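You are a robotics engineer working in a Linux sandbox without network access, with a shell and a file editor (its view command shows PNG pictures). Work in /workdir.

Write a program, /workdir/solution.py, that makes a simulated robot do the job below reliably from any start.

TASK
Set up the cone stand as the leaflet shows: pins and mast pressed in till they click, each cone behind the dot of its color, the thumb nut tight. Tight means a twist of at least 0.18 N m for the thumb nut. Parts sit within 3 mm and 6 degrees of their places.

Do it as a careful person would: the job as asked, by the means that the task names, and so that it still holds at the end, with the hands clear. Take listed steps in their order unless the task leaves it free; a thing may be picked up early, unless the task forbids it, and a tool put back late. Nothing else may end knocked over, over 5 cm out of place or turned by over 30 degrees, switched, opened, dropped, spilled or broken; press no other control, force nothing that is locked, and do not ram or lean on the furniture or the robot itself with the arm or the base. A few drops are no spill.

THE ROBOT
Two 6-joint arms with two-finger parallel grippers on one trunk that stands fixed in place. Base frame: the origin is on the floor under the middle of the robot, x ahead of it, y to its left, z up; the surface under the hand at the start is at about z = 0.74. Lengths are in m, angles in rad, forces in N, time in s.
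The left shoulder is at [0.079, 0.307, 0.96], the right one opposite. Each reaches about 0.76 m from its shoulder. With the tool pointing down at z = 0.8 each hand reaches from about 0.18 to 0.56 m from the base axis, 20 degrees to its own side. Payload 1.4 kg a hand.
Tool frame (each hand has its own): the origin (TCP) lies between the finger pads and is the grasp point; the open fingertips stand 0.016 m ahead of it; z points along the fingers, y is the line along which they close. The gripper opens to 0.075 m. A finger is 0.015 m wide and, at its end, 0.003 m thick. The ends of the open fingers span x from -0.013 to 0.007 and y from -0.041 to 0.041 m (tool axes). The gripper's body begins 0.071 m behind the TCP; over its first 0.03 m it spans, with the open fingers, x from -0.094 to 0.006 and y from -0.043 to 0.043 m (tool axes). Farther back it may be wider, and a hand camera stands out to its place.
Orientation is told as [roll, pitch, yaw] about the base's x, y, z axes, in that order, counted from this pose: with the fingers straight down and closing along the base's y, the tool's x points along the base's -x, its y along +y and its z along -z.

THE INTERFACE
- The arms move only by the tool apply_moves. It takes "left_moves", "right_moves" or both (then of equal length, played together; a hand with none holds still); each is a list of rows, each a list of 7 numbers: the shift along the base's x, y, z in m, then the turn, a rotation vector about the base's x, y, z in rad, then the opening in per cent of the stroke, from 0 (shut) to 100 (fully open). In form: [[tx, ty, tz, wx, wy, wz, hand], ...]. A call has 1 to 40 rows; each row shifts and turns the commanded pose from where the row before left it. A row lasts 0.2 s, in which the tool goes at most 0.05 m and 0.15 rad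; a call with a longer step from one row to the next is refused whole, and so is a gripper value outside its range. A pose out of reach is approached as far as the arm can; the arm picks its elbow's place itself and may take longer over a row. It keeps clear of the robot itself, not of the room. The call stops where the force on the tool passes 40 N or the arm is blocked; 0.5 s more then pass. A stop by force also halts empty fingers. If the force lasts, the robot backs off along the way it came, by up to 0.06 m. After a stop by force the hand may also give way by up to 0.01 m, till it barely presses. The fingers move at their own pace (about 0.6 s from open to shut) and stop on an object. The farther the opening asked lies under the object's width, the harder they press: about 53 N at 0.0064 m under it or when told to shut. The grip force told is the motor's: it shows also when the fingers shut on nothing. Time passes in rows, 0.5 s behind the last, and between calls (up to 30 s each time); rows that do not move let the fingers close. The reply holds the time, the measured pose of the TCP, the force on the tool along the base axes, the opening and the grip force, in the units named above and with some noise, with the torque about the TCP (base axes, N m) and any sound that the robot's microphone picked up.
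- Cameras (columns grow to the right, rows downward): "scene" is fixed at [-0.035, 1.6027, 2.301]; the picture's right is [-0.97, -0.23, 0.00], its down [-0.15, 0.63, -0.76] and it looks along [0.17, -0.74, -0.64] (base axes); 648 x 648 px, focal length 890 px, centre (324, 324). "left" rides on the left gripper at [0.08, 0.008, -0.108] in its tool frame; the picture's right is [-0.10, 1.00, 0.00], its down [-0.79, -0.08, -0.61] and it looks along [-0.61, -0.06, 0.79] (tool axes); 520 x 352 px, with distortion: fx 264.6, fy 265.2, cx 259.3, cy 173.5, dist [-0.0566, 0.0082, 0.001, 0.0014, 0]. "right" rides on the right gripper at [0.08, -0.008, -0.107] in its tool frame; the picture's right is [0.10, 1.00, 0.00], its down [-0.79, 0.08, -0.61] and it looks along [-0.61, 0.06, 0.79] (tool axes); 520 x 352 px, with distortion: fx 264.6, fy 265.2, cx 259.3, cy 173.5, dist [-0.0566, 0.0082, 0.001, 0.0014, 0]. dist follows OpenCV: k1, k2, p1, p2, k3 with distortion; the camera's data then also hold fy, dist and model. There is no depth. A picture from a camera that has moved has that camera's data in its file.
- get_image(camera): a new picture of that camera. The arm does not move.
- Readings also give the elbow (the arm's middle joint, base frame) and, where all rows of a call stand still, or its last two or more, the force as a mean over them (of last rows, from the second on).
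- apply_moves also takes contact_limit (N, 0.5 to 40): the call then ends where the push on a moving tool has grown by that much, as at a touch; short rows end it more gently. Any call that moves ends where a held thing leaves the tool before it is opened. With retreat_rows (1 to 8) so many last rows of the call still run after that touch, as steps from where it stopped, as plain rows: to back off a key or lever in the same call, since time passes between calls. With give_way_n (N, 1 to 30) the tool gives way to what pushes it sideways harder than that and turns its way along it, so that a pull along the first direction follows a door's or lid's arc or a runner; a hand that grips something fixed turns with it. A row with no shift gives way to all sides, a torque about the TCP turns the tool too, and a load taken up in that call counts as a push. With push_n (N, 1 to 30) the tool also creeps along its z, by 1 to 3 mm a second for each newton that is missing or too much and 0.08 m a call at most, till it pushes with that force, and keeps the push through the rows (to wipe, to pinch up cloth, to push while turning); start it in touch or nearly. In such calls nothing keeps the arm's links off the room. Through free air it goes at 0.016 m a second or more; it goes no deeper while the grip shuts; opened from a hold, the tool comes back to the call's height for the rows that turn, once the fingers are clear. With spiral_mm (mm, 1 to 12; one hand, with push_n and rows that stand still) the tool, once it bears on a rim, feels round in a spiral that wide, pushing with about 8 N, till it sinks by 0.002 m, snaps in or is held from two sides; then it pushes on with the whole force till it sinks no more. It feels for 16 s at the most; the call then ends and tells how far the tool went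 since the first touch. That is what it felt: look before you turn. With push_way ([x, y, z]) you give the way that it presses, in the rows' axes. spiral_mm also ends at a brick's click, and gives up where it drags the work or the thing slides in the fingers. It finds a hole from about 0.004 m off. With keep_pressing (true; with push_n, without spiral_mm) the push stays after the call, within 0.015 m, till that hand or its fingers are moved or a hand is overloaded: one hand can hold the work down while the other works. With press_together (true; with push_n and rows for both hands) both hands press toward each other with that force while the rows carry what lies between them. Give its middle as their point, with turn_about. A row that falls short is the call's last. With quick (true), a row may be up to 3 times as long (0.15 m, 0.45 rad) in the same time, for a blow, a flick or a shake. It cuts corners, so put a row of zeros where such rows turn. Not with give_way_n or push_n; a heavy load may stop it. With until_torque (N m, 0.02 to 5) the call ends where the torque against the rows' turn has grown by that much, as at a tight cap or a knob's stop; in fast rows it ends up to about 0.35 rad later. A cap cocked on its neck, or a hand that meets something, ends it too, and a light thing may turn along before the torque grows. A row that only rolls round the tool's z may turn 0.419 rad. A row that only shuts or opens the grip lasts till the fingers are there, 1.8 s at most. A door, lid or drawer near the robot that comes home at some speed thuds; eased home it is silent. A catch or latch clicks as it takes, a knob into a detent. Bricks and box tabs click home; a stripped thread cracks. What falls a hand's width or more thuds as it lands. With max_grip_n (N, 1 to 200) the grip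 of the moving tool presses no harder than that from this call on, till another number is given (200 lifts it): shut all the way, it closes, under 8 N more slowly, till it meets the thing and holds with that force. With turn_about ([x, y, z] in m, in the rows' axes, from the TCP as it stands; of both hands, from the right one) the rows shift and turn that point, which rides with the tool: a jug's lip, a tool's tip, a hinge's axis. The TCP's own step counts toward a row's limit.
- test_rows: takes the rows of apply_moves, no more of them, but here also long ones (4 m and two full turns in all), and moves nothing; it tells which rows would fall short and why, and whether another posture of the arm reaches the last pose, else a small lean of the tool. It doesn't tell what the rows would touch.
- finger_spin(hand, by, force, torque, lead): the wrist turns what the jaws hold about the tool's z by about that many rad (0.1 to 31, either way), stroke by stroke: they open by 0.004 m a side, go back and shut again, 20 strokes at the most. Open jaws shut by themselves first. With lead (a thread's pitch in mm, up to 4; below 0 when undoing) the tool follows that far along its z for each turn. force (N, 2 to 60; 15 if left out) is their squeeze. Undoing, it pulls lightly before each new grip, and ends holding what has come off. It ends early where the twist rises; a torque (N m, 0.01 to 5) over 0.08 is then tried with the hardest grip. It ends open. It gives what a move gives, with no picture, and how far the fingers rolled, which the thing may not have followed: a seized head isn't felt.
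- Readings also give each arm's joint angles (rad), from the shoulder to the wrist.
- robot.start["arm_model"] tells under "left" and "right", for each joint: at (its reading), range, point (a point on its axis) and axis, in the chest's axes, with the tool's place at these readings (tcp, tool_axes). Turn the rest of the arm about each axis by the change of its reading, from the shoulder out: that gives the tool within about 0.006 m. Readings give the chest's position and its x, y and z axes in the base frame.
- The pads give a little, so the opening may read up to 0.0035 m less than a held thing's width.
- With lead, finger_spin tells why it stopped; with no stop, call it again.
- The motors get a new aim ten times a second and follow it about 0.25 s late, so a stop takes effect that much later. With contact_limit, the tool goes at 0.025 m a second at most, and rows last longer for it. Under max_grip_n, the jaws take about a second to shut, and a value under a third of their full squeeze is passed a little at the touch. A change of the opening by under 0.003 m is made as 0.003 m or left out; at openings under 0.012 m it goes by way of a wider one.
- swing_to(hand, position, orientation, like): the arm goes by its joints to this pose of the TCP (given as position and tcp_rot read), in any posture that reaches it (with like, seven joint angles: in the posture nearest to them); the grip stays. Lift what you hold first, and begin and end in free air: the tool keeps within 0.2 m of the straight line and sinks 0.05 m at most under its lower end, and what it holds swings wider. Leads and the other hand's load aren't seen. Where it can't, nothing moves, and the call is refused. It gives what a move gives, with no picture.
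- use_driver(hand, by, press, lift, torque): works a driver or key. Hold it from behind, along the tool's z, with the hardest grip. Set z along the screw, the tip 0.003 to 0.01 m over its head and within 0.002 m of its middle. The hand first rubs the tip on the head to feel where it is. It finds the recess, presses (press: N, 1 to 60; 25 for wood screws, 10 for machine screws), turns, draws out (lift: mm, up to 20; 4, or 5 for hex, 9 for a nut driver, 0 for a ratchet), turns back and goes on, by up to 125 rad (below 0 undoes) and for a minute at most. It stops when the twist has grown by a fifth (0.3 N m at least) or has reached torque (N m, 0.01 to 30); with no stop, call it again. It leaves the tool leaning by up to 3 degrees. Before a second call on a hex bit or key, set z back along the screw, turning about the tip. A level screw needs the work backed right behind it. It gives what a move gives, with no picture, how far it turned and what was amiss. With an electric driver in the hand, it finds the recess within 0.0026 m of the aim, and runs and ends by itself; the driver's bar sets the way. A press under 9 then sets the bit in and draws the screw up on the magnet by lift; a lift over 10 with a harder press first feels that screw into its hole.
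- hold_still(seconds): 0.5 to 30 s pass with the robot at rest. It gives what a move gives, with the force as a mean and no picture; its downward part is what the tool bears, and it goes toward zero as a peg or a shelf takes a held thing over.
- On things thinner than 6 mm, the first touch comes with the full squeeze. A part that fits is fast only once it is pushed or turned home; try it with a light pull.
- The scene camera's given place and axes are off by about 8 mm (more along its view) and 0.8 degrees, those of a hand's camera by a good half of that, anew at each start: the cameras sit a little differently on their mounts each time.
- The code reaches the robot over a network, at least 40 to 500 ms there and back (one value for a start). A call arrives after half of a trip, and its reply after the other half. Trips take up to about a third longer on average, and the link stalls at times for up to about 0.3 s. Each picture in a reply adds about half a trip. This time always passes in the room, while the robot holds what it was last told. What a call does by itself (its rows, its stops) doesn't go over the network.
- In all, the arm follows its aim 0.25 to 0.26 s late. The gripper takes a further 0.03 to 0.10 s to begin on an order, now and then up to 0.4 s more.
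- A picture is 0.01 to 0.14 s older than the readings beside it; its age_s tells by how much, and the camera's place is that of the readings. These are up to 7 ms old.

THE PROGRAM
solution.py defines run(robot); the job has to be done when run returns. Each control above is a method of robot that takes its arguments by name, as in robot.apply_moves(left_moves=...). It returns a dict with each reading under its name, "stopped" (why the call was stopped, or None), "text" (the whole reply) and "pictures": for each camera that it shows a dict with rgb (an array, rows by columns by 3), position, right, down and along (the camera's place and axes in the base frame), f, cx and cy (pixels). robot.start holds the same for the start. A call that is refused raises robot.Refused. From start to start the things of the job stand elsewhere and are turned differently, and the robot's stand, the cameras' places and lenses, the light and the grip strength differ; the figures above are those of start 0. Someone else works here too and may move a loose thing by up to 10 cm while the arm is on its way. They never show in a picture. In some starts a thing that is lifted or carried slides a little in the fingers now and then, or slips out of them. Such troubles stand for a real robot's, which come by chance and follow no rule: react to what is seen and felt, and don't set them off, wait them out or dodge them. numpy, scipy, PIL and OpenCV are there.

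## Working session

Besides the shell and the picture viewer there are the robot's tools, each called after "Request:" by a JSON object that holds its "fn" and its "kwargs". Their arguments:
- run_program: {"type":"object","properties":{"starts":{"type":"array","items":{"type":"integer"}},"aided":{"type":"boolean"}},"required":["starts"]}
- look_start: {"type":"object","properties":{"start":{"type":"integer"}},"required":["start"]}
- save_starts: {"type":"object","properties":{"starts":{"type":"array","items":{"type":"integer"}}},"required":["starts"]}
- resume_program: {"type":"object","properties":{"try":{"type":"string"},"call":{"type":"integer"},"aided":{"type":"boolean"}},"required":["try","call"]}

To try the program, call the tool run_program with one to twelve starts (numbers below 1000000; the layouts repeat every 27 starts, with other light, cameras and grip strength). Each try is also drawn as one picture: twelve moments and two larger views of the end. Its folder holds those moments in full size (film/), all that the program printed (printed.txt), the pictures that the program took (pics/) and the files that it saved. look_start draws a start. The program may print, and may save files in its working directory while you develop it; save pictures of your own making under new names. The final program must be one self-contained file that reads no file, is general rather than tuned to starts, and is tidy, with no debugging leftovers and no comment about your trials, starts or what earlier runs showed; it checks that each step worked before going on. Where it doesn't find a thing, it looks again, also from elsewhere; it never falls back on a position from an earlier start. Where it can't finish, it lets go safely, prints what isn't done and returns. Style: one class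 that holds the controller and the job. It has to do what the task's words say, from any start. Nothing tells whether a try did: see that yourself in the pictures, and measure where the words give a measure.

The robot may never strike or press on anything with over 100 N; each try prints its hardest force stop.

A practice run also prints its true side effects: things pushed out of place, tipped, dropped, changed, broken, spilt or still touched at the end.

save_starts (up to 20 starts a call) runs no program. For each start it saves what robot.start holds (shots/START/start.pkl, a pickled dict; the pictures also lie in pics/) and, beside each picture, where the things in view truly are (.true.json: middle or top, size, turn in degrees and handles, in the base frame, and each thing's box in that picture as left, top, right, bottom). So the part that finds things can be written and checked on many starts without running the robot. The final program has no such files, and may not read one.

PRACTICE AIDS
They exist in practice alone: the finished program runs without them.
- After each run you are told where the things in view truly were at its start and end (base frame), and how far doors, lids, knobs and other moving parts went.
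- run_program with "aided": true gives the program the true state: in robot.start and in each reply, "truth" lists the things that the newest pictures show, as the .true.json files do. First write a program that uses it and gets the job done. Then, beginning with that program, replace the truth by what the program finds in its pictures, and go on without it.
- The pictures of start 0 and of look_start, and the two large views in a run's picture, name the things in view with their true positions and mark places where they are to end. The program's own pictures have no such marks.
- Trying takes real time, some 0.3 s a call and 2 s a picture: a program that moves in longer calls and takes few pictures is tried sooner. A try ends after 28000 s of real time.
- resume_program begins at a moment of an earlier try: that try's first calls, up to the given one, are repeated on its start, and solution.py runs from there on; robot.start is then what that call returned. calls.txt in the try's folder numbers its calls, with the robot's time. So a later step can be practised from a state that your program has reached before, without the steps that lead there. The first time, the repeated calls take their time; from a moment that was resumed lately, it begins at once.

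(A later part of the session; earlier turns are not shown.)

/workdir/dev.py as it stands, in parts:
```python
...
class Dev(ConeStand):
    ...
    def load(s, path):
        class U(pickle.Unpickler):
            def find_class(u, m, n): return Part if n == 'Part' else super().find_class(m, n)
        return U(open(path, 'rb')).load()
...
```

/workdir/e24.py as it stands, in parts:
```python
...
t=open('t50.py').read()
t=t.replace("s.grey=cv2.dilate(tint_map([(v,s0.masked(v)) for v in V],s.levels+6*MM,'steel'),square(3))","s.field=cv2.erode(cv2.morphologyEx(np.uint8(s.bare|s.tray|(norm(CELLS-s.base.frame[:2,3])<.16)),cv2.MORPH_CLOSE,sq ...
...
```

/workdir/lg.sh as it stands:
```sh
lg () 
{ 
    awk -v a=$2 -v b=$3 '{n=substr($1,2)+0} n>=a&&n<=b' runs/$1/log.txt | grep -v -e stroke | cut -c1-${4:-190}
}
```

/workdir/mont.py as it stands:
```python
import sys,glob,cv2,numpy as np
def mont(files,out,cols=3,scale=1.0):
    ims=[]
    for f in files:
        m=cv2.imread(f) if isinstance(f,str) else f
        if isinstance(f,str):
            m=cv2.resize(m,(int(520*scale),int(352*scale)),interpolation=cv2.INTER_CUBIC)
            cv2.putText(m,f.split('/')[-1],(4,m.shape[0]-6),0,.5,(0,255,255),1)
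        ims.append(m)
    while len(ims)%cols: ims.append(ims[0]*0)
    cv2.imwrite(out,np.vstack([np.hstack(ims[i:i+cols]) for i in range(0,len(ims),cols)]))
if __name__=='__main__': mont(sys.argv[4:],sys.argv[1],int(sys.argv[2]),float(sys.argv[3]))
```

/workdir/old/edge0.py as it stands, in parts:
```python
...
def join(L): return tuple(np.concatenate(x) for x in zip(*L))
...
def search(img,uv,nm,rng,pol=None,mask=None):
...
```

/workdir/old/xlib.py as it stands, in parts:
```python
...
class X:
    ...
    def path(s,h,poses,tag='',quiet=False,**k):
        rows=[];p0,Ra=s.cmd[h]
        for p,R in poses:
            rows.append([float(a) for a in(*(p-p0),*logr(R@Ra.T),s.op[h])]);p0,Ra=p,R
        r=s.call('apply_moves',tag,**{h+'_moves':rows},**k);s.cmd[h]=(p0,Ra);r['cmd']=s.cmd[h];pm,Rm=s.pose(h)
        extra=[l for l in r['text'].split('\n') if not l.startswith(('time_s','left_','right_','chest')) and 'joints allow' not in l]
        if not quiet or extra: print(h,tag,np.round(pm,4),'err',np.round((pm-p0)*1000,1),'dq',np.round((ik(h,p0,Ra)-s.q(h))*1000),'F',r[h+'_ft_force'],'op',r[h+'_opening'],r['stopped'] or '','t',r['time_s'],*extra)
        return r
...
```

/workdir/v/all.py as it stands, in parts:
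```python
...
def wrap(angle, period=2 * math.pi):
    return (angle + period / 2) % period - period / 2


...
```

```bash
cd /workdir && . ./lg.sh; lg 040_start252 644 900 150 | tail -45; grep -n "NUT_CLEAR\|^STIFF\|TIGHT" src/*.py | head
```

```text
[726 t1201]     swing -75->-180 h 4.5 Tz 0.09 lag 0.010 open 24.9 F 28 [ 0.7  0.4 -0.2]
[729 t1207]     swing -180->-75 h 4.2 Tz -0.06 lag -0.007 open 38.1 F 28 [-0.6 -1.  -0.7]
[731 t1212]     swing -75->-180 h 4.2 Tz 0.03 lag 0.013 open 25.2 F 28 [ 0.9  1.  -0.7]
[734 t1218]     swing -180->-75 h 3.9 Tz -0.03 lag -0.001 open 38.1 F 28 [0.1 0.5 1.1]
[736 t1223]     swing -75->-180 h 3.9 Tz 0.07 lag 0.014 open 24.9 F 28 [ 0.5  0.6 -0.1]
[739 t1229]     swing -180->-75 h 3.6 Tz -0.05 lag 0.001 open 37.8 F 28 [-0.3 -0.7 -0.3]
[741 t1234]     swing -75->-180 h 3.6 Tz 0.05 lag 0.010 open 24.6 F 28 [ 0.8  1.2 -1.3]
[744 t1239]     swing -180->-75 h 3.3 Tz -0.09 lag 0.001 open 37.5 F 28 [ 1.2  0.7 -0.2]
[746 t1245]     swing -75->-180 h 3.3 Tz 0.08 lag 0.015 open 24.1 F 28 [ 0.3 -0.9 -0. ]
[749 t1250]     swing -180->-75 h 3.0 Tz -0.03 lag 0.005 open 38.1 F 28 [-1.2  0.2 -0.9]
[751 t1256]     swing -75->-180 h 3.0 Tz 0.06 lag 0.019 open 24.1 F 28 [ 0.8  2.2 -0.8]
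[754 t1261]     swing -180->-75 h 2.7 Tz -0.08 lag -0.004 open 38.1 F 28 [-1.1 -0.2  0.2]
[756 t1266]     swing -75->-180 h 2.7 Tz 0.07 lag 0.012 open 24.4 F 28 [ 0.7  0.7 -1.2]
[759 t1272]     swing -180->-75 h 2.4 Tz -0.09 lag 0.003 open 38.4 F 28 [ 0.3  1.6 -2. ]
[760 t1273]     swing -75->-75 h 2.4 Tz -0.03 lag -0.001 open 38.4 F 28 [-0.3 -0.1 -4.3]
[761 t1274]     swing -75->-75 h 2.4 Tz 0.00 lag 0.006 open 38.4 F 28 [0.4 2.  3.1]
[763 t1280]     swing -75->-180 h 2.4 Tz 0.05 lag 0.005 open 24.1 F 28 [0.2 2.2 4. ]
[766 t1285]     swing -180->-75 h 2.1 Tz -0.01 lag -0.001 open 38.1 F 28 [-0.9  0.1 -0.9]
[768 t1290]     swing -75->-180 h 2.1 Tz 0.11 lag 0.010 open 24.4 F 28 [ 0.6  1.4 -1.7]
[771 t1296]     swing -180->-75 h 1.8 Tz -0.08 lag -0.003 open 38.6 F 28 [ 0.4  0.5 -0.4]
[773 t1301]     swing -75->-180 h 1.8 Tz 0.09 lag 0.006 open 24.4 F 28 [ 1.   0.8 -0.7]
[776 t1306]     swing -180->-75 h 1.5 Tz -0.04 lag -0.003 open 37.5 F 28 [-1.2  0.2 -0.7]
[778 t1312]     swing -75->-180 h 1.5 Tz 0.05 lag 0.012 open 24.6 F 28 [ 0.2  1.1 -1. ]
[781 t1317]     swing -180->-75 h 1.3 Tz -0.02 lag 0.003 open 37.8 F 28 [-0.   1.  -2.2]
[783 t1320]     swing -75->-90 h 1.3 Tz 0.04 lag 0.007 open 24.9 F 28 [ 1.1  0.7 -1.7]
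[784 t1322]     swing -90->-120 h 1.2 Tz 0.09 lag 0.012 open 24.9 F 28 [ 0.3  0.8 -2.2]
[785 t1323]     swing -120->-150 h 1.1 Tz 0.13 lag 0.002 open 24.9 F 28 [ 0.5  0.2 -2. ]
[786 t1325]     swing -150->-180 h 1.0 Tz 0.06 lag 0.010 open 24.9 F 28 [ 0.7  1.3 -1.8]
[789 t1330]     swing -180->-75 h 1.0 Tz -0.03 lag -0.004 open 37.8 F 36 [-2.   0.3 -1.4]
[791 t1333]     swing -75->-90 h 1.0 Tz 0.07 lag 0.012 open 24.9 F 36 [-0.1  0.5 -0.7]
[792 t1335]     swing -90->-120 h 0.9 Tz 0.06 lag 0.008 open 24.9 F 36 [-0.9  0.6 -1.4]
[793 t1336]     swing -120->-150 h 0.8 Tz 0.04 lag 0.012 open 24.9 F 36 [ 0.1  1.3 -2.1]
[794 t1338]     swing -150->-180 h 0.8 Tz 0.04 lag 0.010 open 24.9 F 36 [ 0.7  2.3 -1.6]
[797 t1343]     swing -180->-75 h 0.7 Tz -0.05 lag -0.001 open 37.8 F 36 [-1.3  2.  -4.8]
[798 t1344]     swing -75->-75 h 0.7 Tz -0.01 lag 0.004 open 37.8 F 36 [-0.4  1.3 -2.3]
[799 t1345]     swing -75->-75 h 0.7 Tz 0.00 lag -0.000 open 37.8 F 36 [-0.3 -1.6  1.5]
[801 t1348]     swing -75->-90 h 0.7 Tz 0.07 lag 0.010 open 24.9 F 36 [1.7 0.7 0.8]
[802 t1350]     swing -90->-120 h 0.6 Tz 0.18 lag 0.012 open 24.9 F 36 [1.2 0.2 0.7]
[803 t1351]     swing -120->-150 h 0.5 Tz 0.20 lag 0.019 open 24.4 F 36 [ 1.  -0.5  0.2]
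[806 t1356]     swing -150->-75 h 0.5 Tz -0.01 lag 0.000 open 38.6 F 43 [-1.1  2.7 -4.2]
[807 t1357]     swing -75->-75 h 0.5 Tz -0.04 lag 0.003 open 38.6 F 43 [-0.5 -0.8 -1.1]
[809 t1360]     swing -75->-90 h 0.5 Tz 0.31 lag 0.030 open 24.1 F 43 [ 0.5  0.2 -1.6]
[814 t1363] confirm nut [0.92] [-0.3 -1.6  0.   0.9  0.5 -0.3]
[814 t1363]   placed True 
[814 t1363] checkpoint 17_end call 814 cpu 217
src/d_ctl.py:18:PITCH, STIFF, TIGHT = 1 * MM, 0.12, 0.26    # of the nut's thread; twists where it bears and where it is tight
src/d_ctl.py:19:NUT_CLEAR = 3.5 * MM    # the hand follows the nut no farther down than this above its seat
src/g_job.py:253:            return norm(gap(self.seated(nut, place, at, max(height, NUT_CLEAR)), self.tool(hand))[:3])
src/g_job.py:260:            tools = [self.seated(nut, place, angle, max(height, NUT_CLEAR))
src/g_job.py:290:            if resisted and twist > TIGHT and mark == marks[0]:
src/g_job.py:294:                force = max(36, min(60, force * (1.2 if (resisted or height == 0) and twist < 1.2 * TIGHT else 1)))
```

```bash
cd /workdir && for r in 034 032 037; do python3 t66.py "${r}_*" 2>&1 | sed 's/ | nut[rl] -6.0(0,[0-9]*) b[-0-9]*//' | cut -c1-200; done
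```

```text
start135 barr -0.5(257,39) b0 | barl -0.6(280,5) b0 | nutl -0.4(469,0) b0
start136 barr -0.4(243,15) b3 | barl -0.2(278,5) b3 | nutl +0.0(298,9) b3 | nutr -0.2(241,24) b3 | nutr -0.4(241,36) b3
start137 barl -0.1(241,24) b6 | barr -0.1(137,13) b6 | nutl -0.2(478,37) b6
start138 barr -1.2(163,14) b0 | barl -1.3(277,3) b0 | nutl -0.9(352,10) b0 | nutr -0.8(231,22) b0 | nutr +0.5(192,13) b0
start141 barr -0.3(209,7) b0 | barl +0.0(141,19) b0 | nutl +0.0(393,16) b0 | nutr +0.2(165,37) b0 | nutl -0.3(477,0) b0
start146 barr -0.2(254,19) b-2 | barl -0.4(315,2) b-2 | nutl -0.4(494,0) b-2
start148 barr +0.2(254,21) b-1 | barl +0.5(286,3) b-1 | nutl +0.3(371,12) b-1 | nutr +0.4(265,2) b-1 | nutr +0.3(263,10) b-1
start149 barr -0.4(233,12) b3 | barl +0.5(299,2) b3 | nutl +3.7(499,0) b3
start150 barr +0.0(248,31) b0 | barl -0.2(269,2) b0 | nutl -0.0(392,8) b0 | nutr +0.1(252,24) b0 | nutr +3.5(248,17) b0
start154 barr -0.0(240,22) b-3 | barl -0.2(298,3) b-3 | nutl -0.2(481,0) b-3
start157 barr +0.1(236,42) b0 | barl +0.3(117,36) b0 | nutl +0.1(470,0) b0
start161 barl +0.0(222,7) b4 | barr -0.1(305,3) b4 | nutl -0.2(464,3) b4
start110 
start117 barr -0.2(247,13) b-5 | barl -0.2(288,2) b-5 | nutl -0.3(373,16) b-5 | nutr -0.1(216,29) b-5 | nutr +4.6(187,12) b-5
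start119 
start120 barr +0.1(228,10) b4 | barl +0.2(291,3) b4 | nutl +0.3(381,16) b4 | nutr +0.3(226,29) b4 | nutl -0.0(478,1) b4
start124 barl -0.0(206,8) b-0 | barr -0.7(304,2) b-0 | nutl -0.1(459,0) b-0
start126 barl +0.1(251,13) b0 | barr -0.4(295,3) b0 | nutl +0.2(482,5) b0
start128 barr +0.1(226,11) b-1 | barl +0.1(179,41) b-1 | nutl -0.8(492,0) b-1
start130 
start131 barr +0.1(254,16) b-6 | barl -0.3(297,0) b-6 | nutl -0.2(489,1) b-6
start132 barr -0.1(233,14) b-14 | barl -0.6(319,5) b-14 | nutl -0.2(458,0) b-14 | nutr -0.0(148,14) b-14 | nutr +0.0(173,1) b-14
start133 barr +0.2(255,14) b-1 | barl -0.2(281,4) b-1 | nutl +0.1(354,8) b-1 | nutr +0.2(248,16) b-1 | nutr +3.9(244,38) b-1
start134 
start216 barr -0.5(257,102) b-0 | barl -0.3(286,43) b-0
start217 
start219 
start221 barr -0.7(242,62) b-3 | barl -1.1(306,21) b-3
start223 
start225 barr -0.0(250,77) b-6 | barl -0.1(135,100) b-6
start228 
Traceback (most recent call last):
  File "/workdir/t66.py", line 7, in <module>
    s=from_cp(cps[-1])
              ~~~^^^^
IndexError: list index out of range
```

```bash
cd /workdir && cat src/d_ctl.py
```

```text
# ------------------------------------------------------------------------------- controller

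TRUNK = [block(shift(0.08), 0.083, 0.46, 0.0, 0.78, 0.856), block(shift(-0.04), 0, 0, 0.07, 0.85, 1.6),
         *[block(shift(0.06, y), 0, 0, 0.06, 0.85, 1.0) for y in (-0.3, 0.3)]]
CHEST = np.array(list(itertools.product(np.linspace(0, 0.165, 12), np.linspace(-0.46, 0.46, 47), (0.78, 0.858))))
ROW_SHIFT, ROW_TURN = 0.038, 0.115
SIGHT = np.array([-math.sin(19 * DEG), 0, math.cos(19 * DEG)])   # past the fingers, tool axes
# Views from above as the left hand takes them: x, y, yaw and lean (degrees).
BASE_VIEWS = [(0.34, 0.1, -20, 12), (0.37, 0.1, -20, 24), (0.28, 0.1, -20, 2), (0.35, 0.0, -20, 16),
              (0.27, 0.0, -10, 8), (0.3, 0.2, -45, 10), (0.38, 0.02, -15, 32)]
HIGH_VIEWS = [(0.37, 0.12, -15, 20), (0.30, 0.05, -80, 6), (0.30, 0.25, -70, 6), (0.30, 0.44, -65, 6),
              (0.40, 0.30, 0, 24), (0.36, 0.47, 15, 16), (0.30, 0.36, 75, 6), (0.30, 0.17, 60, 6)]
MORE_VIEWS = [(0.28, 0.30, 0, 2), (0.29, 0.10, -30, 3), (0.28, 0.52, 60, 8), (0.42, 0.2, 50, 20),
              (0.42, 0.42, -45, 20), (0.33, 0.0, -10, 14)]
GIVE = 0.35 * MM        # how far the readings sink for each newton that the hand presses with
ORDER = ('pin', 'holder', 'cone', 'mast', 'bar', 'nut')
PITCH, STIFF, TIGHT = 1 * MM, 0.12, 0.26    # of the nut's thread; twists where it bears and where it is tight
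NUT_CLEAR = 3.5 * MM    # the hand follows the nut no farther down than this above its seat
PULSE = np.array([0.35, 0.7, 1, 1, 1, 0.5, 0])       # shares of a push, one a row
ATTEMPTS = 8
OUT_OF_REACH = 'out of reach'
ROOMY, BARELY = 0.15, 0.01    # eases that are asked for as a rule, and as a last resort
TOOL_DOUBT = spread(*[1.2 * MM] * 3, *[0.004] * 3)   # what the calibration leaves open


class ConeStand:
    """Controls both arms and puts the stand together.  A step that fails raises RuntimeError."""

    def __init__(self, robot):
        self.robot = robot
        self.state = np.zeros(39)     # the errors of both arms, then the base's x, y and yaw
        self.doubt = block_diag(arm_doubt(-1), arm_doubt(1), np.eye(3))
        self.hands = [Record(name=name, side=side, span=slice(18 * k, 18 * k + 18), order=100.0,
                             load=None, mount=None, sample=None, cream=None, lag=JOINT_LAG, sag=np.zeros(6), adrift=False)
                      for k, (name, side) in enumerate((('left', -1), ('right', 1)))]
        self.take_readings(robot.start)
        for hand in self.hands:
            hand.aim = hand.read
            hand.mount = inverse(hand.read) @ self.given_camera(robot.start['pictures'][hand.name])
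        self.colours = None           # of the base's dots from left to right, once it is found
        self.base, self.rack = Part('base'), Part('rack')
        self.socket = Part('socket', parent=self.base, seat=pose(SOCKET * (1, 1, 0) + UP * BASE_TOP))
        self.mast = Part('mast', parent=self.rack, seat=RACK_SEATS['mast'][0])
        self.block, self.bar, self.nut = Part('block', parent=self.rack, seat=self.mast.seat), Part('bar'), Part('nut')
        self.parts = [self.base, self.socket, self.rack, self.block,
                      *[Part('pin', parent=self.rack, seat=seat) for seat in RACK_SEATS['pin']],
                      self.mast, *[Part('cone', colour) for colour in COLOURS], self.bar,
                      *[Part('holder') for _ in range(4)], self.nut]
        self.ceiling = TABLE + 0.2    # all that is not yet surveyed is taken to be lower than this
        self.bare = self.tray = self.field = None    # maps of the ground; the field is where a steel rod would stand out
        self.levels = np.full(CELLS.shape[:2], (TABLE + TRAY) / 2)
        self.clutter, self.rims = [], []
        self.places = []
        self.least = ROOMY            # the least ease that a plan has to have
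        self.failures = []            # hands and poses of grasps that have failed
        self.depth = 0.395            # how far ahead the base may stand
        self.clicked, self.stops, self.pulls = False, 0, 0

    def note(self, *words):
        pass

    # ---- readings and commands

    def take_readings(self, reply):
        for hand in self.hands:
            rotation = Rotation.from_euler('xyz', reply[hand.name + '_tcp_rot']).as_matrix()
            hand.read = pose(reply[hand.name + '_position'], rotation @ FINGERS_DOWN)
            hand.q = np.delete(reply[hand.name + '_joint angles'], 2)
            hand.opening = reply[hand.name + '_opening']
            hand.force = np.array(reply[hand.name + '_ft_force'])
            hand.torque = np.array(reply[hand.name + '_ft_torque'])

    @staticmethod
    def given_camera(picture):
        axes = np.c_[picture['right'], picture['down'], picture['along']]
        return pose(picture['position'], Rotation.from_matrix(axes).as_matrix())

    def other(self, hand):
        return self.hands[hand is self.hands[0]]

    def tool(self, hand, q=None):
        """The tool's true pose, now or at given joint readings."""
        return true_tool(hand.side, self.state[hand.span], hand.q if q is None else q)

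    def joints(self, hand, tool):
        return read_joints(hand.side, self.state[hand.span], tool)

    def joints_for(self, hand, tool):
        q = self.joints(hand, tool)
        if joint_room(q) < -0.035:
            raise RuntimeError(f'a pose is out of the {hand.name} arm\'s reach')
        return q

    def send(self, hand, path, quick=False):
        """Commands a row for each set of joint angles, or more where the step would be too long.

        Returns why the arm was stopped, or None.
        """
        aims = [hand.aim]
        for q in path:
            step = gap(aims[-1], forward(hand.side, np.clip(q, JOINT_LOW + 0.003, JOINT_HIGH - 0.003))[0])
            count = int(max(norm(step[:3]) / 0.049, norm(step[3:]) / 0.148) / (3 if quick else 1)) + 1
            aims += [aims[-1] @ nudge(step * (k + 1) / count) for k in range(count)]
        rows = [[*(place_of(b) - place_of(a)).tolist(), *turn_of(b @ inverse(a)).tolist(), float(hand.order)]
                for a, b in zip(aims, aims[1:])]
        for first in range(0, len(rows), 40):
            stop = self.apply(hand, rows[first:first + 40], aims[first:first + 41], quick=quick)
            if stop:
                return stop
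        return None

    def apply(self, hand, rows, aims, **options):
        return self.digest(self.robot.apply_moves(**{hand.name + '_moves': rows}, **options), hand, aims)

    def digest(self, reply, hand, aims):
        """Takes in the reply to a move along some aims, and returns why it was stopped or None.

        A row that falls short leaves the aim part of the way along it.  A stop resets both arms' aims.
        """
        self.take_readings(reply)
        self.listen(reply)
        hand.aim, short = aims[-1], OUT_OF_REACH in reply['text']
        if short:
            told = re.search(r'row (\d+): .*?short by ([\d.]+) m and ([\d.]+) rad', reply['text'])
            hand.aim, hand.adrift = hand.read, True
            if told and int(told[1]) < len(aims):
                start, end = aims[int(told[1]) - 1:int(told[1]) + 1]
                step = gap(start, end)
                missing = (3 * float(told[2]) + float(told[3])) / (3 * norm(step[:3]) + norm(step[3:]) + 1e-6)
                hand.aim = start @ nudge(step * max(0.0, 1 - missing))
        stops = max([self.stops, *map(int, re.findall(r'stops so far: (\d+)', reply['text']))])
        for each in self.hands if reply['stopped'] or stops > self.stops else ():
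            each.aim, each.adrift = each.read, True
        self.stops = stops
        return reply['stopped'] or (OUT_OF_REACH if short else None)

    def listen(self, reply):
        """Keeps track of whether a part has clicked in, and not popped out again."""
        for row in reply['text'].split('\n'):
            for sound in re.findall('snap|click|pop', row) if row.startswith('heard') else ():
                self.clicked = sound != 'pop'

    def stay(self, hand, rows=1, **options):
        self.apply(hand, [[0.0] * 6 + [float(hand.order)]] * rows, [hand.aim], **options)

    def open_to(self, hand, width):
        """Opens the fingers; from a hold, the arm first ceases to strain against it."""
        if hand.order == 0:
            self.send(hand, [hand.q + hand.sag])
        hand.order = 100 * min(1.0, width / STROKE)
        self.stay(hand)

    def shut(self, hand, force):
        hand.order = 0.0
        self.stay(hand, 3, max_grip_n=force)

    def aimed_joints(self, hand):
        q = backward(hand.side, hand.aim)
        return hand.q if q is None else q

    def leg(self, hand, start, end, pace=1.0):
        """Joint angles, one set a row, along a straight line in joint space."""
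        frames = [forward(hand.side, q)[0] for q in np.linspace(start, end, 9)]
        steps = np.array([gap(a, b) for a, b in zip(frames, frames[1:])])
        rows = 8 * max(norm(steps[:, :3]).max() / ROW_SHIFT, norm(steps[:, 3:]).max() / ROW_TURN)
        return list(np.linspace(start, end, int(rows / pace) + 2)[1:])

    def straight(self, hand, start, end, step):
        """Joint angles, one set a row, along a straight line of the tool."""
        move, twist = place_of(end) - place_of(start), turn_of(end @ inverse(start))
        count = int(max(norm(move) / step, norm(twist) / (3 * step))) + 1
        return [self.joints_for(hand, pose(place_of(start) + share * move, turn(share * twist) @ start[:3, :3]))
                for share in np.linspace(0, 1, count + 1)[1:]]

    def droop(self, hand, q):
        """How far the joints hang behind their command, by the arm's own sag and by its load."""
        if hand.load is None:
            return hand.sag
        return hand.sag + lead_for(hand.side, q, place_of(forward(hand.side, q)[0]), UP * GRIPS[hand.load.kind].weight)

    def follow(self, hand, path, pushes=None, quick=False):
        """Takes the joints along a path, with the command ahead of them by their lag and their droop.

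        Both are learnt in free air.  In touch with something, pushes gives each row's further lead,
        and what may have stopped the arm is returned.
        """
        lead, aims = np.clip(self.aimed_joints(hand) - hand.q - self.droop(hand, hand.q), -hand.lag, hand.lag), []
        for before, q in zip([hand.q] + path, path):
            lead = np.clip(lead + 8 * (q - before), -hand.lag, hand.lag)
            aims.append(q + lead + self.droop(hand, q))
        distance = norm(path[-1] - hand.q)
        stop = self.send(hand, aims if pushes is None else np.add(aims, pushes), quick)
        if pushes is not None and stop == OUT_OF_REACH:
            self.send(hand, aims[-1:])
        self.check_hold(hand)
        if pushes is None:
            if stop:
                raise RuntimeError(f'the {hand.name} arm was stopped ({stop})')
            miss = np.clip(path[-1] - hand.q, -0.03, 0.03) * (abs(lead) == hand.lag)
            hand.sag = np.clip(hand.sag + (0.7 if distance > 0.4 else 0.5) * miss, -0.05, 0.05)
            hand.lag = np.clip(hand.lag + 0.1 * miss * np.sign(lead), 0.5 * JOINT_LAG, 1.6 * JOINT_LAG)
        return stop

    def slide(self, hand, goal, step=0.012):
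        """Moves the tool straight to a pose in free air."""
        self.follow(hand, self.straight(hand, self.tool(hand), goal, step))

    def stroke(self, hand, goal):
        """Lifts the tool and lowers it to a pose, every joint from the same side each time."""
        q, top = self.joints_for(hand, goal), shift(z=0.007) @ goal
        way = self.joints_for(hand, top) - q
        way = np.where(abs(way) > 0.004, np.sign(way), 1) * np.maximum(abs(way), 0.008)
        rise = shift(z=max(0.0, top[2, 3] - self.tool(hand)[2, 3])) @ self.tool(hand)
        self.follow(hand, self.straight(hand, self.tool(hand), rise, 0.006) + self.straight(hand, rise, top, 0.012)[:-1]
                    + [q + share * way for share in (1, 1, 0.6, 0.25, 0)])

    def bear(self, hand, goal, point, forces, wiggle=0.0, quick=False):
        """Moves toward a pose while a point in the tool's frame pushes with one force a row."""
        path = self.straight(hand, self.tool(hand), goal, 0.006)
        path += path[-1:] * (len(forces) - len(path))
        forces = [forces[0]] * (len(path) - len(forces)) + list(forces)
        return self.follow(hand, path, [lead_for(hand.side, path[-1], carry(goal, point), force)
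                                        + wiggle * hand.lag * (1, 1, -1, 1, 1, 1) * (-1) ** k * (k < len(path) - 1)
                                        for k, force in enumerate(forces)], quick)

    # ---- paths

    def part_blocks(self, without=()):
        """All parts that are known and not held."""
        return [piece for part in self.parts if part.frame is not None and part.hand is None
                and part not in without for piece in blocks_of(part)]

    def blocks(self, without=()):
        return TRUNK + self.clutter + self.part_blocks(without)

    def gauge(self, hand, others=None):
        """A function that tells the room round an arm at given joint angles.

        It counts the table, all known things, and the other arm now or at other joint angles.
        """
        other = self.other(hand)
        others = [other.q] if others is None else others
        blocks = np.array(self.blocks() + [floor(self.ceiling)])
        body = np.vstack([self.balls(other, q) for q in others])
        limbs = np.vstack([limb_balls(other.side, q) for q in others])

        def room(q):
            balls = self.balls(hand, q)
            return min(clearance(balls, blocks), apart(balls, body), apart(limb_balls(hand.side, q), limbs))

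        return room

    def balls(self, hand, q, opening=None, load=True):
        """Balls that fill the hand, its load and the forearm; the fingers come first."""
        errors = self.state[hand.span]
        flange, places, _ = forward(hand.side, q + joint_errors(errors, q))
        own = hand_balls(hand.opening if opening is None else opening)
        if load and hand.load is not None:
            own = np.vstack([own, balls_at(hand.load.grip, BALLS[hand.load.kind])])
        arm = np.c_[np.linspace(places[2], places[3], 5), np.full(5, 0.045)]
        return np.vstack([balls_at(flange @ nudge(errors[9:15]), own), arm]) + (*errors[15:], 0)

    def route(self, hand, start, goal):
        """Joint-space corners of a path that keeps clear of all known things, or None."""
        room_at = self.gauge(hand)
        ends = [(self.balls(hand, q), room_at(q)) for q in (start, goal)]

        def travelled(a, b):
            return norm(a[:, :3] - b[:, :3]).max()

        def clear(a, b):
            count = int(travelled(self.balls(hand, a), self.balls(hand, b)) / 0.015) + 2
            for share in sorted(np.linspace(0, 1, count), key=lambda s: abs(s - 0.5)):
                balls = self.balls(hand, a + share * (b - a))
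                need = min(0.025, *[room - 0.002 + 0.1 * travelled(balls, end) for end, room in ends])
                if room_at(a + share * (b - a)) < need:
                    return False
            return True

        def ways_out(q):
            tool = self.tool(hand, q)
            outward = unit((place_of(tool) - shoulder(hand.side)) * (1, 1, 0))
            corners = [self.joints(hand, pose(place_of(tool) + up * UP - back * outward,
                                              turn(lean * np.cross(outward, UP)) @ tool[:3, :3]))
                       for up in (0.04, 0.09, 0.15, 0.22) for back in (-0.06, 0.0, 0.05, 0.12)
                       for lean in (0.0, 0.4)]
            return [q] + [c for c in corners if joint_room(c) > 0.03 and clear(q, c)]

        if clear(start, goal):
            return [goal]
        pairs = [(a, b) for ups in [ways_out(goal)] for a in ways_out(start) for b in ups]
        for a, b in sorted(pairs, key=lambda p: norm(p[0] - start) + norm(p[1] - p[0]) + norm(goal - p[1])):
            if clear(a, b):
                return [q for q in (a, b) if q is not start and q is not goal] + [goal]
        return None

    def travel(self, hand, goal):
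        """Takes the tool to a pose through free air, by way of its rest if there is no shorter path."""
        end, rest = self.joints_for(hand, goal), self.joints_for(hand, rest_pose(hand.side))
        corners, path = self.route(hand, hand.q, end), []
        if corners is None:
            legs = self.route(hand, hand.q, rest), self.route(hand, rest, end)
            if None in legs:
                raise RuntimeError(f'no clear path for the {hand.name} arm')
            corners = legs[0] + legs[1]
        for a, b in zip([hand.q] + corners, corners):
            path += self.leg(hand, a, b, 0.85 if hand.load else 1.0) + [b]
        self.follow(hand, path)
        if hand.adrift:
            self.anchor(hand, end)

    def anchor(self, hand, q):
        """After a stop the commanded pose is only roughly known.  In free air, this sets it anew."""
        aim = forward(hand.side, q + self.droop(hand, q) - hand.sag)[0]
        angles = Rotation.from_matrix(aim[:3, :3] @ FINGERS_DOWN).as_euler('xyz')
        try:
            reply = self.robot.swing_to(hand=hand.name, position=place_of(aim).tolist(), orientation=angles.tolist(),
                                        like=np.insert(q, 2, 0).tolist())
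        except self.robot.Refused:
            return
        hand.sag, hand.adrift = np.zeros(6), False
        self.digest(reply, hand, [aim])

    def park(self, hand):
        """Takes a hand out of the way, and opens it if it is empty."""
        if norm(place_of(self.tool(hand) - rest_pose(hand.side))) > 0.04:
            self.travel(hand, rest_pose(hand.side))
        if hand.load is None and hand.order < 100:
            self.open_to(hand, STROKE)

    # ---- cameras and calibration

    def look(self, hand):
        """A picture of a hand's camera, with the chest and the grippers marked as hiding what is behind them."""
        reply = self.robot.get_image(camera=hand.name)
        self.listen(reply)
        shot = make_shot(reply['pictures'][hand.name], self.tool(hand) @ hand.mount)
        other = self.other(hand)
        shot.hand, shot.q, shot.opening, shot.other = hand, hand.q, hand.opening, (other, other.q, other.opening)
        self.mark_gripper(shot)
        return shot

    def mark_gripper(self, shot):
        shot.camera = self.tool(shot.hand, shot.q) @ shot.hand.mount
        shot.hidden[:] = 0
        chest = carry(inverse(shot.camera), CHEST)
        ahead = abs(chest[:, :2]).max(1) < 1.6 * chest[:, 2]
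        if ahead.any():
            cover(shot.hidden, shot, CHEST[ahead])
        for hand, q, opening in ((shot.hand, shot.q, shot.opening), shot.other):
            for piece in gripper_pieces(opening):
                corners = carry(self.tool(hand, q), piece)
                if hand is shot.hand or carry(inverse(shot.camera), corners)[:, 2].min() > 0.03:
                    cover(shot.hidden, shot, corners)

    def tie_camera(self, shot):
        """Finds the open fingers in a picture and so the camera's place on the hand."""
        hand, outline = shot.hand, finger_outline(shot.hand.side)
        view = shot, np.zeros_like(shot.hidden)
        start = best_shift([view], [self.tool(hand, shot.q)], outline, grid(MM, 0.015, 0.015, 0.015))
        fit = fit_outline(view, outline, start, spread(*[0.005] * 3, *[0.006] * 3))
        if fit.share > 0.7:
            hand.mount, hand.sample = inverse(fit.frame) @ shot.camera, shot
            self.mark_gripper(shot)

    def put(self, part, frame):
        """Notes where a part is, and with it all that sits in it."""
        part.frame = frame
        if frame is not None:
            part.last = place_of(frame)
        for child in self.parts:
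            if child.parent is part:
                self.put(child, None if frame is None else frame @ child.seat)

    def lodge(self, part, place, height):
        """Notes that a part rests at a place, so far above its seat."""
        part.parent, part.seat = place.parent, place.seat @ shift(z=height)
        self.put(part, place_frame(place) @ shift(z=height))

    def forget(self, part):
        """Notes that a part, or the rack that holds it, is not where it was."""
        if part.parent is self.rack:
            part = self.rack
        self.put(part, part.frame)
        self.put(part, None)
        part.parent = part.place = None
        part.done = False

    def masked(self, shot, subject=None):
        """The shot's mask with the known parts added that may hide the subject (None: any)."""
        hidden, eye = shot.hidden.copy(), place_of(shot.camera)
        loose = subject is not None and not subject.hand and subject.parent in (None, self.rack)
        for part in self.parts:
            if part.frame is None or part is subject or part in (self.base, self.socket) and not loose:
                continue
            frame = self.tool(part.hand) @ part.grip if part.hand else part.frame
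            corners = carry(frame, HULLS[part.kind])
            if subject is not None and not part.hand and part.parent is not subject and (
                    corners[:, 2].max() < subject.frame[2, 3] + 0.008 or part is subject.parent
                    or norm(frame[:2, 3] - eye[:2]) > norm(subject.middle[:2] - eye[:2]) - 0.01):
                continue
            if carry(inverse(shot.camera), corners)[:, 2].min() > 0.01:
                cover(hidden, shot, corners, 3)
        return hidden

    def see_base(self, shot):
        """The base's pose as this picture shows it, or None.  It also improves the calibration."""
        view, fit = (shot, self.masked(shot)), None
        if self.colours:
            start = best_shift([view], [self.base.frame], base_outline, grid(MM, 0.008, 0.008, 0))
            fit = fit_outline(view, base_outline, start, spread(0.004, 0.004, 0.002, 0.006, 0.006, 0.02))
        if fit is None or fit.share < 0.75 or fit.hits < 60:
            fits = {colours: fit_outline(view, base_outline, start, spread(*[0.008] * 3, *[0.03] * 3))
                    for colours, start in find_base(shot, self.colours).items()}
            colours = max(fits, key=lambda key: fits[key].hits, default=None)
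            fit = fits.pop(colours, None)
            if fit is None or fit.share < 0.65 or fit.hits < 60 or any(rival.hits > 0.85 * fit.hits for rival in fits.values()):
                return None
            if self.colours is None:
                self.colours, self.state[-3:] = colours, (*fit.frame[:2, 3], heading(fit.frame))
        seen = inverse(shot.camera) @ fit.frame
        self.learn(shot, seen, fit.doubt)
        self.mark_gripper(shot)
        pixels = project(shot, carry(shot.camera @ seen, PLAIN))
        plain = in_view(shot, pixels, view[1])
        if plain.sum() > 8:
            cream = np.median(sample(shot.smooth, pixels)[plain], 0)
            shot.hand.cream = cream if shot.hand.cream is None else 0.8 * shot.hand.cream + 0.2 * cream
        return shot.camera @ seen

    def learn(self, shot, seen, noise):
        """Kalman update of the arm's errors and the base's place from one sight of the base."""
        hand = shot.hand

        def miss(state):
            camera = true_tool(hand.side, state[hand.span], shot.q) @ hand.mount
            return gap(seen, inverse(camera) @ on_table(*state[-3:]))

        lever = transport(inverse(hand.mount @ seen))
        noise = 3 * noise + lever @ spread(*[0.7 * MM] * 3, *[0.003] * 3) @ lever.T
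        for drift in (0.1 * MM, 0.05):
            doubt = self.doubt + spread(*[0] * 36, drift, drift, 5 * drift)
            state = self.state
            for _ in range(3):
                off = miss(state)
                slopes = np.array([miss(state + 1e-5 * axis) - off for axis in np.eye(39)]).T / 1e-5
                surprise = off + slopes @ (self.state - state)
                weight = np.linalg.inv(slopes @ doubt @ slopes.T + noise)
                gain = doubt @ slopes.T @ weight
                state = self.state - gain @ surprise
            if surprise @ weight @ surprise < 25:
                self.state, self.doubt = state, doubt - gain @ slopes @ doubt
                break
        self.put(self.base, on_table(*self.state[-3:]))

    def view_poses(self, hand, target, distances, leans, turns, others=None):
        """Clear and reachable tool poses whose camera sees the target past the fingers."""
        room_at, away = self.gauge(hand, others), target - shoulder(hand.side)
        for distance, lean, angle in itertools.product(distances, leans, turns):
            tool = hand_pose(target, math.atan2(away[1], away[0]) + angle * DEG, lean * DEG)
            tool = tool @ pose(-place_of(hand.mount) - distance * SIGHT)
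            q = self.joints(hand, tool)
            if joint_room(q) > 0.06 and room_at(q) > 0.025:
                yield tool

    def foresee(self, hand, tool, others):
        """A shot from a pose, only to tell what the fingers and the other hand at given joint angles would hide."""
        shot, other = copy.copy(hand.sample), self.other(hand)
        shot.hand, shot.q, shot.opening, shot.other = hand, self.joints(hand, tool), STROKE, (other, others, other.opening)
        shot.hidden = shot.hidden.copy()
        self.mark_gripper(shot)
        return shot

    def high_view(self, hand, x, y, yaw, lean):
        """A picture from above everything; y and yaw are given as for the left hand."""
        self.travel(hand, hand_pose((x, -hand.side * y, 1.0), -hand.side * yaw * DEG, lean * DEG))
        return self.look(hand)

    def seek_base(self, hand):
        """Looks for the base from above; at first this also ties the camera to the open fingers."""
        self.park(self.other(hand))
        for view in BASE_VIEWS + HIGH_VIEWS + MORE_VIEWS:
            shot = self.high_view(hand, *view)
            if hand.sample is None:
                self.tie_camera(shot)
            if hand.sample and self.see_base(shot) is not None:
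                return
        raise RuntimeError(f'the {hand.name} camera does not find the base')

    def calibrate(self, hand, distances, count):
        """Looks at the base from several sides, and returns the shots."""
        views = [(tool, self.joints(hand, tool)) for tool in self.view_poses(
            hand, carry(self.base.frame, (-0.01, 0, BASE_TOP)), distances, (-5, 8, 20, 32), range(-60, 61, 20))]
        shots, used = [], []
        while views and len(shots) < count and len(used) < 2 * count:
            used.append(hand.q)
            self.travel(hand, max(views, key=lambda view: norm(np.array(used) - view[1]).min())[0])
            shot = self.look(hand)
            if self.see_base(shot) is not None:
                shots.append(shot)
        return shots
```

```bash
cd /workdir && cat > t67.py <<'EOF'
import re,glob,sys,numpy as np
dev={248:1.3,249:-.2,250:-.1,251:-.3,252:3.7,253:-.1,254:-.5,255:5.0,256:-.3,257:2.6,258:3.9,259:.3,135:-.4,136:-.4,137:-.2,138:.5,141:-.3,146:-.4,148:.3,149:3.7,150:3.5,154:-.2,157:.1,161:-.2,117:4.6,120:0,124:0,126:.2,128:-.8,131:-.2,132:0,133:3.9}
for r in sorted(glob.glob('runs/03[24]_*')+glob.glob('runs/040_*')):
    n=int(r.split('start')[1])
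    if n not in dev: continue
    S=[];g=None;conf=None
    for l in open(r+'/log.txt'):
        if 'GRASP nut' in l: S=[];g=l.split('GRASP nut')[1].split('follow')[0]
        m=re.search(r'swing (-?\d+)->(-?\d+) h (\S+) Tz (\S+) lag (\S+) open (\S+) F (\d+) \[(.*)\]',l)
        if m: S.append(list(map(float,m.groups()[:7]))+list(map(float,m[8].split())))
        if 'confirm nut' in l: conf=l.split('confirm nut')[1].strip()
        if 'confirm mast' in l: mast=l.split('[')[-1].strip(' ]\n').split()[-1]
    S=np.array(S);back=S[(S[:,5]>30)&(S[:,2]<3.6)];work=S[(S[:,5]<30)&(S[:,2]<3.6)]
    print(n,f'dev {dev[n]:+.1f} mast {mast:5s}',g,f'range {S[:,1].min():.0f}..{S[:,1].max():.0f} back z min {back[:,9].min():.1f} med {np.median(back[:,9]):.1f} work z min {work[:,9].min():.1f} med {np.median(work[:,9]):.1f} Tz back min {back[:,3].min():.2f} last {S[-1,3]:.2f} hend {S[-1,2]}')
EOF
python3 t67.py | sort -k3,3g
```

```text
128 dev -0.8 mast 1.4     left az 75 lean 32  range -150..-60 back z min -1.0 med 0.1 work z min -3.4 med -0.7 Tz back min -0.10 last 0.45 hend 0.5
254 dev -0.5 mast -1.9    left az 75 lean 26  range -165..-60 back z min -1.2 med -0.1 work z min -4.4 med -0.3 Tz back min -0.12 last 0.38 hend 0.7
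135 dev -0.4 mast 0.4     left az 75 lean 38  range -165..-75 back z min -1.3 med 0.2 work z min -2.4 med -0.7 Tz back min -0.12 last 0.47 hend 0.5
136 dev -0.4 mast -2.7    right az 22 lean 20  range -75..60 back z min -0.9 med 0.0 work z min -1.3 med -0.5 Tz back min -0.07 last 0.50 hend 0.0
146 dev -0.4 mast -0.2    left az 75 lean 26  range -165..-60 back z min -1.5 med 0.1 work z min -1.7 med -0.3 Tz back min -0.08 last 0.35 hend 0.5
141 dev -0.3 mast 0.2     left az -38 lean 32  range -45..60 back z min -1.5 med -0.2 work z min -2.6 med -0.6 Tz back min -0.09 last 0.52 hend 0.5
251 dev -0.3 mast -0.1    left az 90 lean 26  range -180..-75 back z min -1.2 med -0.3 work z min -1.6 med 0.0 Tz back min -0.11 last 0.49 hend 2.0
256 dev -0.3 mast 0.6     left az 75 lean 32  range -165..-75 back z min -1.3 med 0.1 work z min -1.7 med -0.1 Tz back min -0.12 last 0.53 hend 0.6
131 dev -0.2 mast 1.1     left az 90 lean 26  range -165..-60 back z min -1.1 med 0.0 work z min -3.3 med -0.2 Tz back min -0.13 last 0.36 hend 0.5
137 dev -0.2 mast -0.1    left az 90 lean 20  range -165..-75 back z min -0.8 med -0.2 work z min -4.2 med -0.4 Tz back min -0.12 last 0.44 hend 0.6
154 dev -0.2 mast 1.7     left az 75 lean 38  range -165..-75 back z min -2.3 med 0.0 work z min -2.4 med -0.6 Tz back min -0.13 last 0.33 hend 0.5
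161 dev -0.2 mast -2.     left az 90 lean 32  range -180..-90 back z min -1.3 med -0.1 work z min -3.4 med -0.6 Tz back min -0.13 last 0.50 hend 0.5
249 dev -0.2 mast 1.1     left az -38 lean 32  range -45..60 back z min -1.1 med 0.1 work z min -1.9 med -0.8 Tz back min -0.11 last 0.67 hend 0.4
250 dev -0.1 mast 1.1     right az 22 lean 20  range -60..75 back z min -1.1 med 0.1 work z min -1.6 med -0.6 Tz back min -0.09 last 0.39 hend 0.1
253 dev -0.1 mast -3.1    left az 90 lean 26  range -165..-75 back z min -1.9 med 0.7 work z min -2.7 med -0.9 Tz back min -0.16 last 0.46 hend 0.7
120 dev +0.0 mast 1.7     left az -38 lean 32  range -45..45 back z min -1.4 med -0.1 work z min -2.3 med -1.1 Tz back min -0.08 last 0.56 hend 0.0
124 dev +0.0 mast 0.5     left az 90 lean 26  range -165..-75 back z min -2.1 med -0.1 work z min -3.1 med -1.4 Tz back min -0.15 last 0.35 hend 0.6
132 dev +0.0 mast 2.2     right az 38 lean 38  range -45..60 back z min -1.3 med -0.1 work z min -1.6 med 0.0 Tz back min -0.11 last 0.67 hend 2.4
157 dev +0.1 mast 0.5     left az 75 lean 38  range -165..-75 back z min -1.7 med -0.1 work z min -1.5 med -0.3 Tz back min -0.11 last 0.39 hend 0.6
126 dev +0.2 mast -0.3    left az 90 lean 26  range -165..-60 back z min -1.1 med -0.3 work z min -2.2 med -0.8 Tz back min -0.08 last 0.56 hend 1.1
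148 dev +0.3 mast 2.4     right az 30 lean 32  range -60..60 back z min -1.1 med -0.2 work z min -1.6 med -0.2 Tz back min -0.09 last 0.43 hend 0.0
259 dev +0.3 mast 3.2     left az 90 lean 26  range -165..-75 back z min -0.5 med -0.2 work z min -2.8 med -0.4 Tz back min -0.10 last 0.44 hend 0.6
138 dev +0.5 mast 0.1     right az 30 lean 26  range -60..60 back z min -1.8 med 0.1 work z min -1.3 med 0.1 Tz back min -0.06 last 0.44 hend 0.0
248 dev +1.3 mast 1.9     left az 75 lean 32  range -150..-60 back z min -2.0 med 0.0 work z min -2.4 med -0.4 Tz back min -0.10 last 0.51 hend 0.5
257 dev +2.6 mast -3.2    left az 75 lean 38  range -165..-75 back z min -1.6 med 0.0 work z min -2.1 med -0.9 Tz back min -0.12 last 0.43 hend 0.7
150 dev +3.5 mast -1.7    right az 30 lean 26  range -60..60 back z min -1.6 med 0.2 work z min -2.1 med -0.2 Tz back min -0.12 last 0.59 hend 0.1
149 dev +3.7 mast -1.1    left az 75 lean 38  range -165..-75 back z min -2.0 med -0.2 work z min -1.7 med -0.9 Tz back min -0.13 last 0.50 hend 0.5
252 dev +3.7 mast 2.6     left az 90 lean 32  range -180..-75 back z min -4.8 med -1.0 work z min -2.2 med -1.2 Tz back min -0.09 last 0.31 hend 0.5
133 dev +3.9 mast -0.4    right az 30 lean 20  range -60..60 back z min -1.2 med -0.2 work z min -1.5 med 0.0 Tz back min -0.11 last 0.47 hend 0.1
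258 dev +3.9 mast 1.1     right az 30 lean 26  range -60..60 back z min -1.4 med -0.1 work z min -2.1 med -0.4 Tz back min -0.08 last 0.45 hend 0.2
117 dev +4.6 mast 3.4     right az 45 lean 32  range -60..45 back z min -1.2 med -0.1 work z min -0.2 med 0.6 Tz back min -0.09 last 0.38 hend 0.4
255 dev +5.0 mast -0.2    right az 30 lean 38  range -60..60 back z min -1.6 med 0.1 work z min -2.0 med 0.5 Tz back min -0.13 last 0.68 hend 0.0
```

```bash
cd /workdir && cat > t68.py <<'EOF'
import pickle,glob,os,sys,types,__main__
from off import *
for r in sorted(glob.glob('runs/03[017]_*')):
    if not os.path.exists(r+'/log.pkl'): continue
    try: L=pickle.load(open(r+'/log.pkl','rb'))['shots']
    except Exception as e: print(r,e);continue
    seq=[];base=None;last=None
    for s in L:
        T={t['name']:t for t in s['truth'] or ()}
        b=[t for n,t in T.items() if 'stand base' in n]
        if b: base=b[0]
        m=T.get('square mast');bar=T.get('thread guide bar')
        if base and m and abs(m['centre'][2]-.856)<.0015 and m['tilt']<3:
            cur=(round(wrap(m['yaw']-base['yaw'],90),1), round(wrap(bar['yaw']-base['yaw'],180),1) if bar and abs(bar['centre'][2]-.931)<.002 else None)
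            if cur!=last and (cur[1] is not None or last is None): seq.append(f"{s['tag'].split()[-1]}:{cur}");last=cur
    print(r[5:],' '.join(seq)[:250])
    del L
print(m,bar)
EOF
python3 t68.py
```

```text
030_start27 mast:(0.0, None) bar:(1.0, 0.0) nut:(1.0, 4.0)
030_start28 mast:(0.0, None) bar:(0.0, 0.0)
030_start30 mast:(0.0, None) bar:(0.0, 0.0) nut:(0.0, 3.0)
030_start31 
030_start32 
030_start33 mast:(0.0, None) bar:(-1.0, 0.0) nut:(-1.0, -1.0)
030_start35 mast:(1.0, None) bar:(1.0, 0.0) nut:(1.0, 1.0)
030_start40 mast:(0.0, None) bar:(0.0, 0.0) nut:(0.0, 3.0)
030_start42 mast:(-1.0, None) bar:(-1.0, 0.0) nut:(-1.0, -1.0) nut:(-1.0, 0.0)
030_start46 mast:(1.0, None) bar:(1.0, 0.0) nut:(1.0, 3.0)
030_start48 mast:(2.0, None) bar:(2.0, 1.0)
030_start53 mast:(-1.0, None)
031_start29 mast:(0.0, None) bar:(0.0, 0.0) nut:(0.0, 2.0)
031_start34 mast:(-1.0, None) bar:(0.0, 0.0)
031_start36 mast:(0.0, None) bar:(0.0, 0.0) nut:(1.0, -1.0)
031_start37 mast:(0.0, None) bar:(0.0, 1.0) nut:(-1.0, 0.0)
031_start38 mast:(-1.0, None) bar:(-1.0, -1.0) recover:(0.0, -4.0)
031_start39 mast:(1.0, None) bar:(1.0, 0.0) recover:(1.0, 4.0)
031_start41 mast:(0.0, None) bar:(0.0, 0.0) nut:(0.0, 1.0) nut:(-1.0, -1.0)
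031_start43 mast:(-1.0, None) bar:(-1.0, 0.0) nut:(-1.0, 1.0) recover:(-1.0, -1.0)
031_start44 mast:(0.0, None) bar:(0.0, 0.0) nut:(0.0, 1.0)
031_start58 mast:(-2.0, None) bar:(-2.0, 0.0)
031_start59 mast:(2.0, None) recover:(2.0, 0.0) nut:(2.0, 5.0)
031_start80 mast:(2.0, None) bar:(2.0, 1.0)
037_start216 mast:(0.0, None) bar:(0.0, 0.0)
037_start217 
037_start219 
037_start221 mast:(0.0, None) bar:(0.0, -1.0)
037_start223 recover:(-1.0, None)
037_start225 mast:(0.0, None) bar:(0.0, 0.0)
037_start228 mast:(0.0, None)
037_start230 
037_start233 mast:(0.0, None) bar:(0.0, 0.0)
037_start236 
{'name': 'square mast', 'centre': [0.589, 0.144, 0.763], 'size': [0.012, 0.012, 0.19], 'yaw': 62.0, 'tilt': 102, 'foot_top_z': [0.736, 0.79]} {'name': 'thread guide bar', 'centre': [0.353, -0.529, 0.748], 'size': [0.244, 0.022, 0.016], 'yaw': -90.0, 'tilt': 0, 'foot_top_z': [0.74, 0.756]}
```

```bash
cd /workdir && grep -h "confirm cone" runs/040_*/log.txt | awk '{print $0}' | cut -c1-120 | sed 's/.*confirm cone//' | awk -F'[][]' '{print $4}' | awk '{r=sqrt($1*$1+$2*$2); if(r>m)m=r; if($3>z)z=$3; n++} END{print n, "max side", m, "max z", z}'; cat pm.py; python3 vw.py 2>&1 | tail -3; cat vw.py
```

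```text
48 max side 2.60768 max z 1.2
import sys,glob,cv2,numpy as np
# pm.py RUN first last cols scale [x0 y0 x1 y1]
run,a,b,cols,sc=sys.argv[1],int(sys.argv[2]),int(sys.argv[3]),int(sys.argv[4]),float(sys.argv[5])
crop=list(map(int,sys.argv[6:10]))
fs=sorted((int(f.split('/')[-1].split('_')[0]),f) for f in glob.glob(f'runs/{run}/pics/*.png') if 'scene' not in f)
fs=fs[a:] if a<0 else [x for x in fs if a<=x[0]<=b]
ims=[]
for n,f in fs:
    im=cv2.imread(f)
    if crop: im=im[crop[1]:crop[3],crop[0]:crop[2]]
    im=cv2.resize(im,None,fx=sc,fy=sc,interpolation=cv2.INTER_CUBIC);cv2.putText(im,f.split('/')[-1][:-4],(4,16),0,0.55,(0,255,255),2);ims.append(im)
while len(ims)%cols: ims.append(ims[0]*0)
cv2.imwrite(sys.argv[10] if len(sys.argv)>10 else 'v/a.png',np.vstack([np.hstack(ims[k:k+cols]) for k in range(0,len(ims),cols)]));print([n for n,f in fs])
    for item in sys.argv[1].split():
                ~~~~~~~~^^^
IndexError: list index out of range
from off import *
# vw.py "RUN:[calls] RUN:[calls]" scale radius z cols: held part (red, as believed before the measure) in the shots taken at these calls
sc=float(sys.argv[2]) if len(sys.argv)>2 else 1;rad=int(sys.argv[3]) if len(sys.argv)>3 else 0;z=float(sys.argv[4])/1000 if len(sys.argv)>4 else 0;ims=[]
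for item in sys.argv[1].split():
  run,sel=item.split(':');sel=eval(sel);L=load(run)['shots'];s=from_cp(sorted(glob.glob(f'runs/{run}/cp_*'))[0])
  for r in L:
    if r['n'] not in sel: continue
    sh=at_shot(s,r);items=[];c=carry(s.tool(sh.hand),(0,0,0));hid=None
    for p in s.parts:
        if p.hand:
            items.append((s.tool(p.hand)@p.grip,OUTLINES[p.kind],(0,0,255)));c=carry(items[-1][0],UP*z)
            if p.hand is not sh.hand: p.frame=items[-1][0];hid=s.masked(sh,p)
        elif p.frame is not None and carry(inverse(sh.camera),place_of(p.frame))[2]>.03 and p.kind in r['tag']:
            items.append((p.frame,outline_of(p),(0,255,0)))
            if rad and not any(q.hand for q in s.parts): c=carry(p.frame,UP*z)
    if os.environ.get('MASK'):
        hid=sh.hidden if hid is None else hid;e=(hid>0)&~(cv2.erode(hid,np.ones((3,3),np.uint8))>0);sh.rgb[e]=sh.rgb[e]//2+(127,127,0)
    m=draw(sh,items,sc,(*project(sh,c),rad) if rad else None,hid);cv2.putText(m,f"{run[9:]}:{r['n']} {r['hand']} {r['tag']}",(4,16),0,.5,(0,255,255),1);ims.append(m)
mont(ims,'v/a.png',int(sys.argv[5]) if len(sys.argv)>5 else 3)
```

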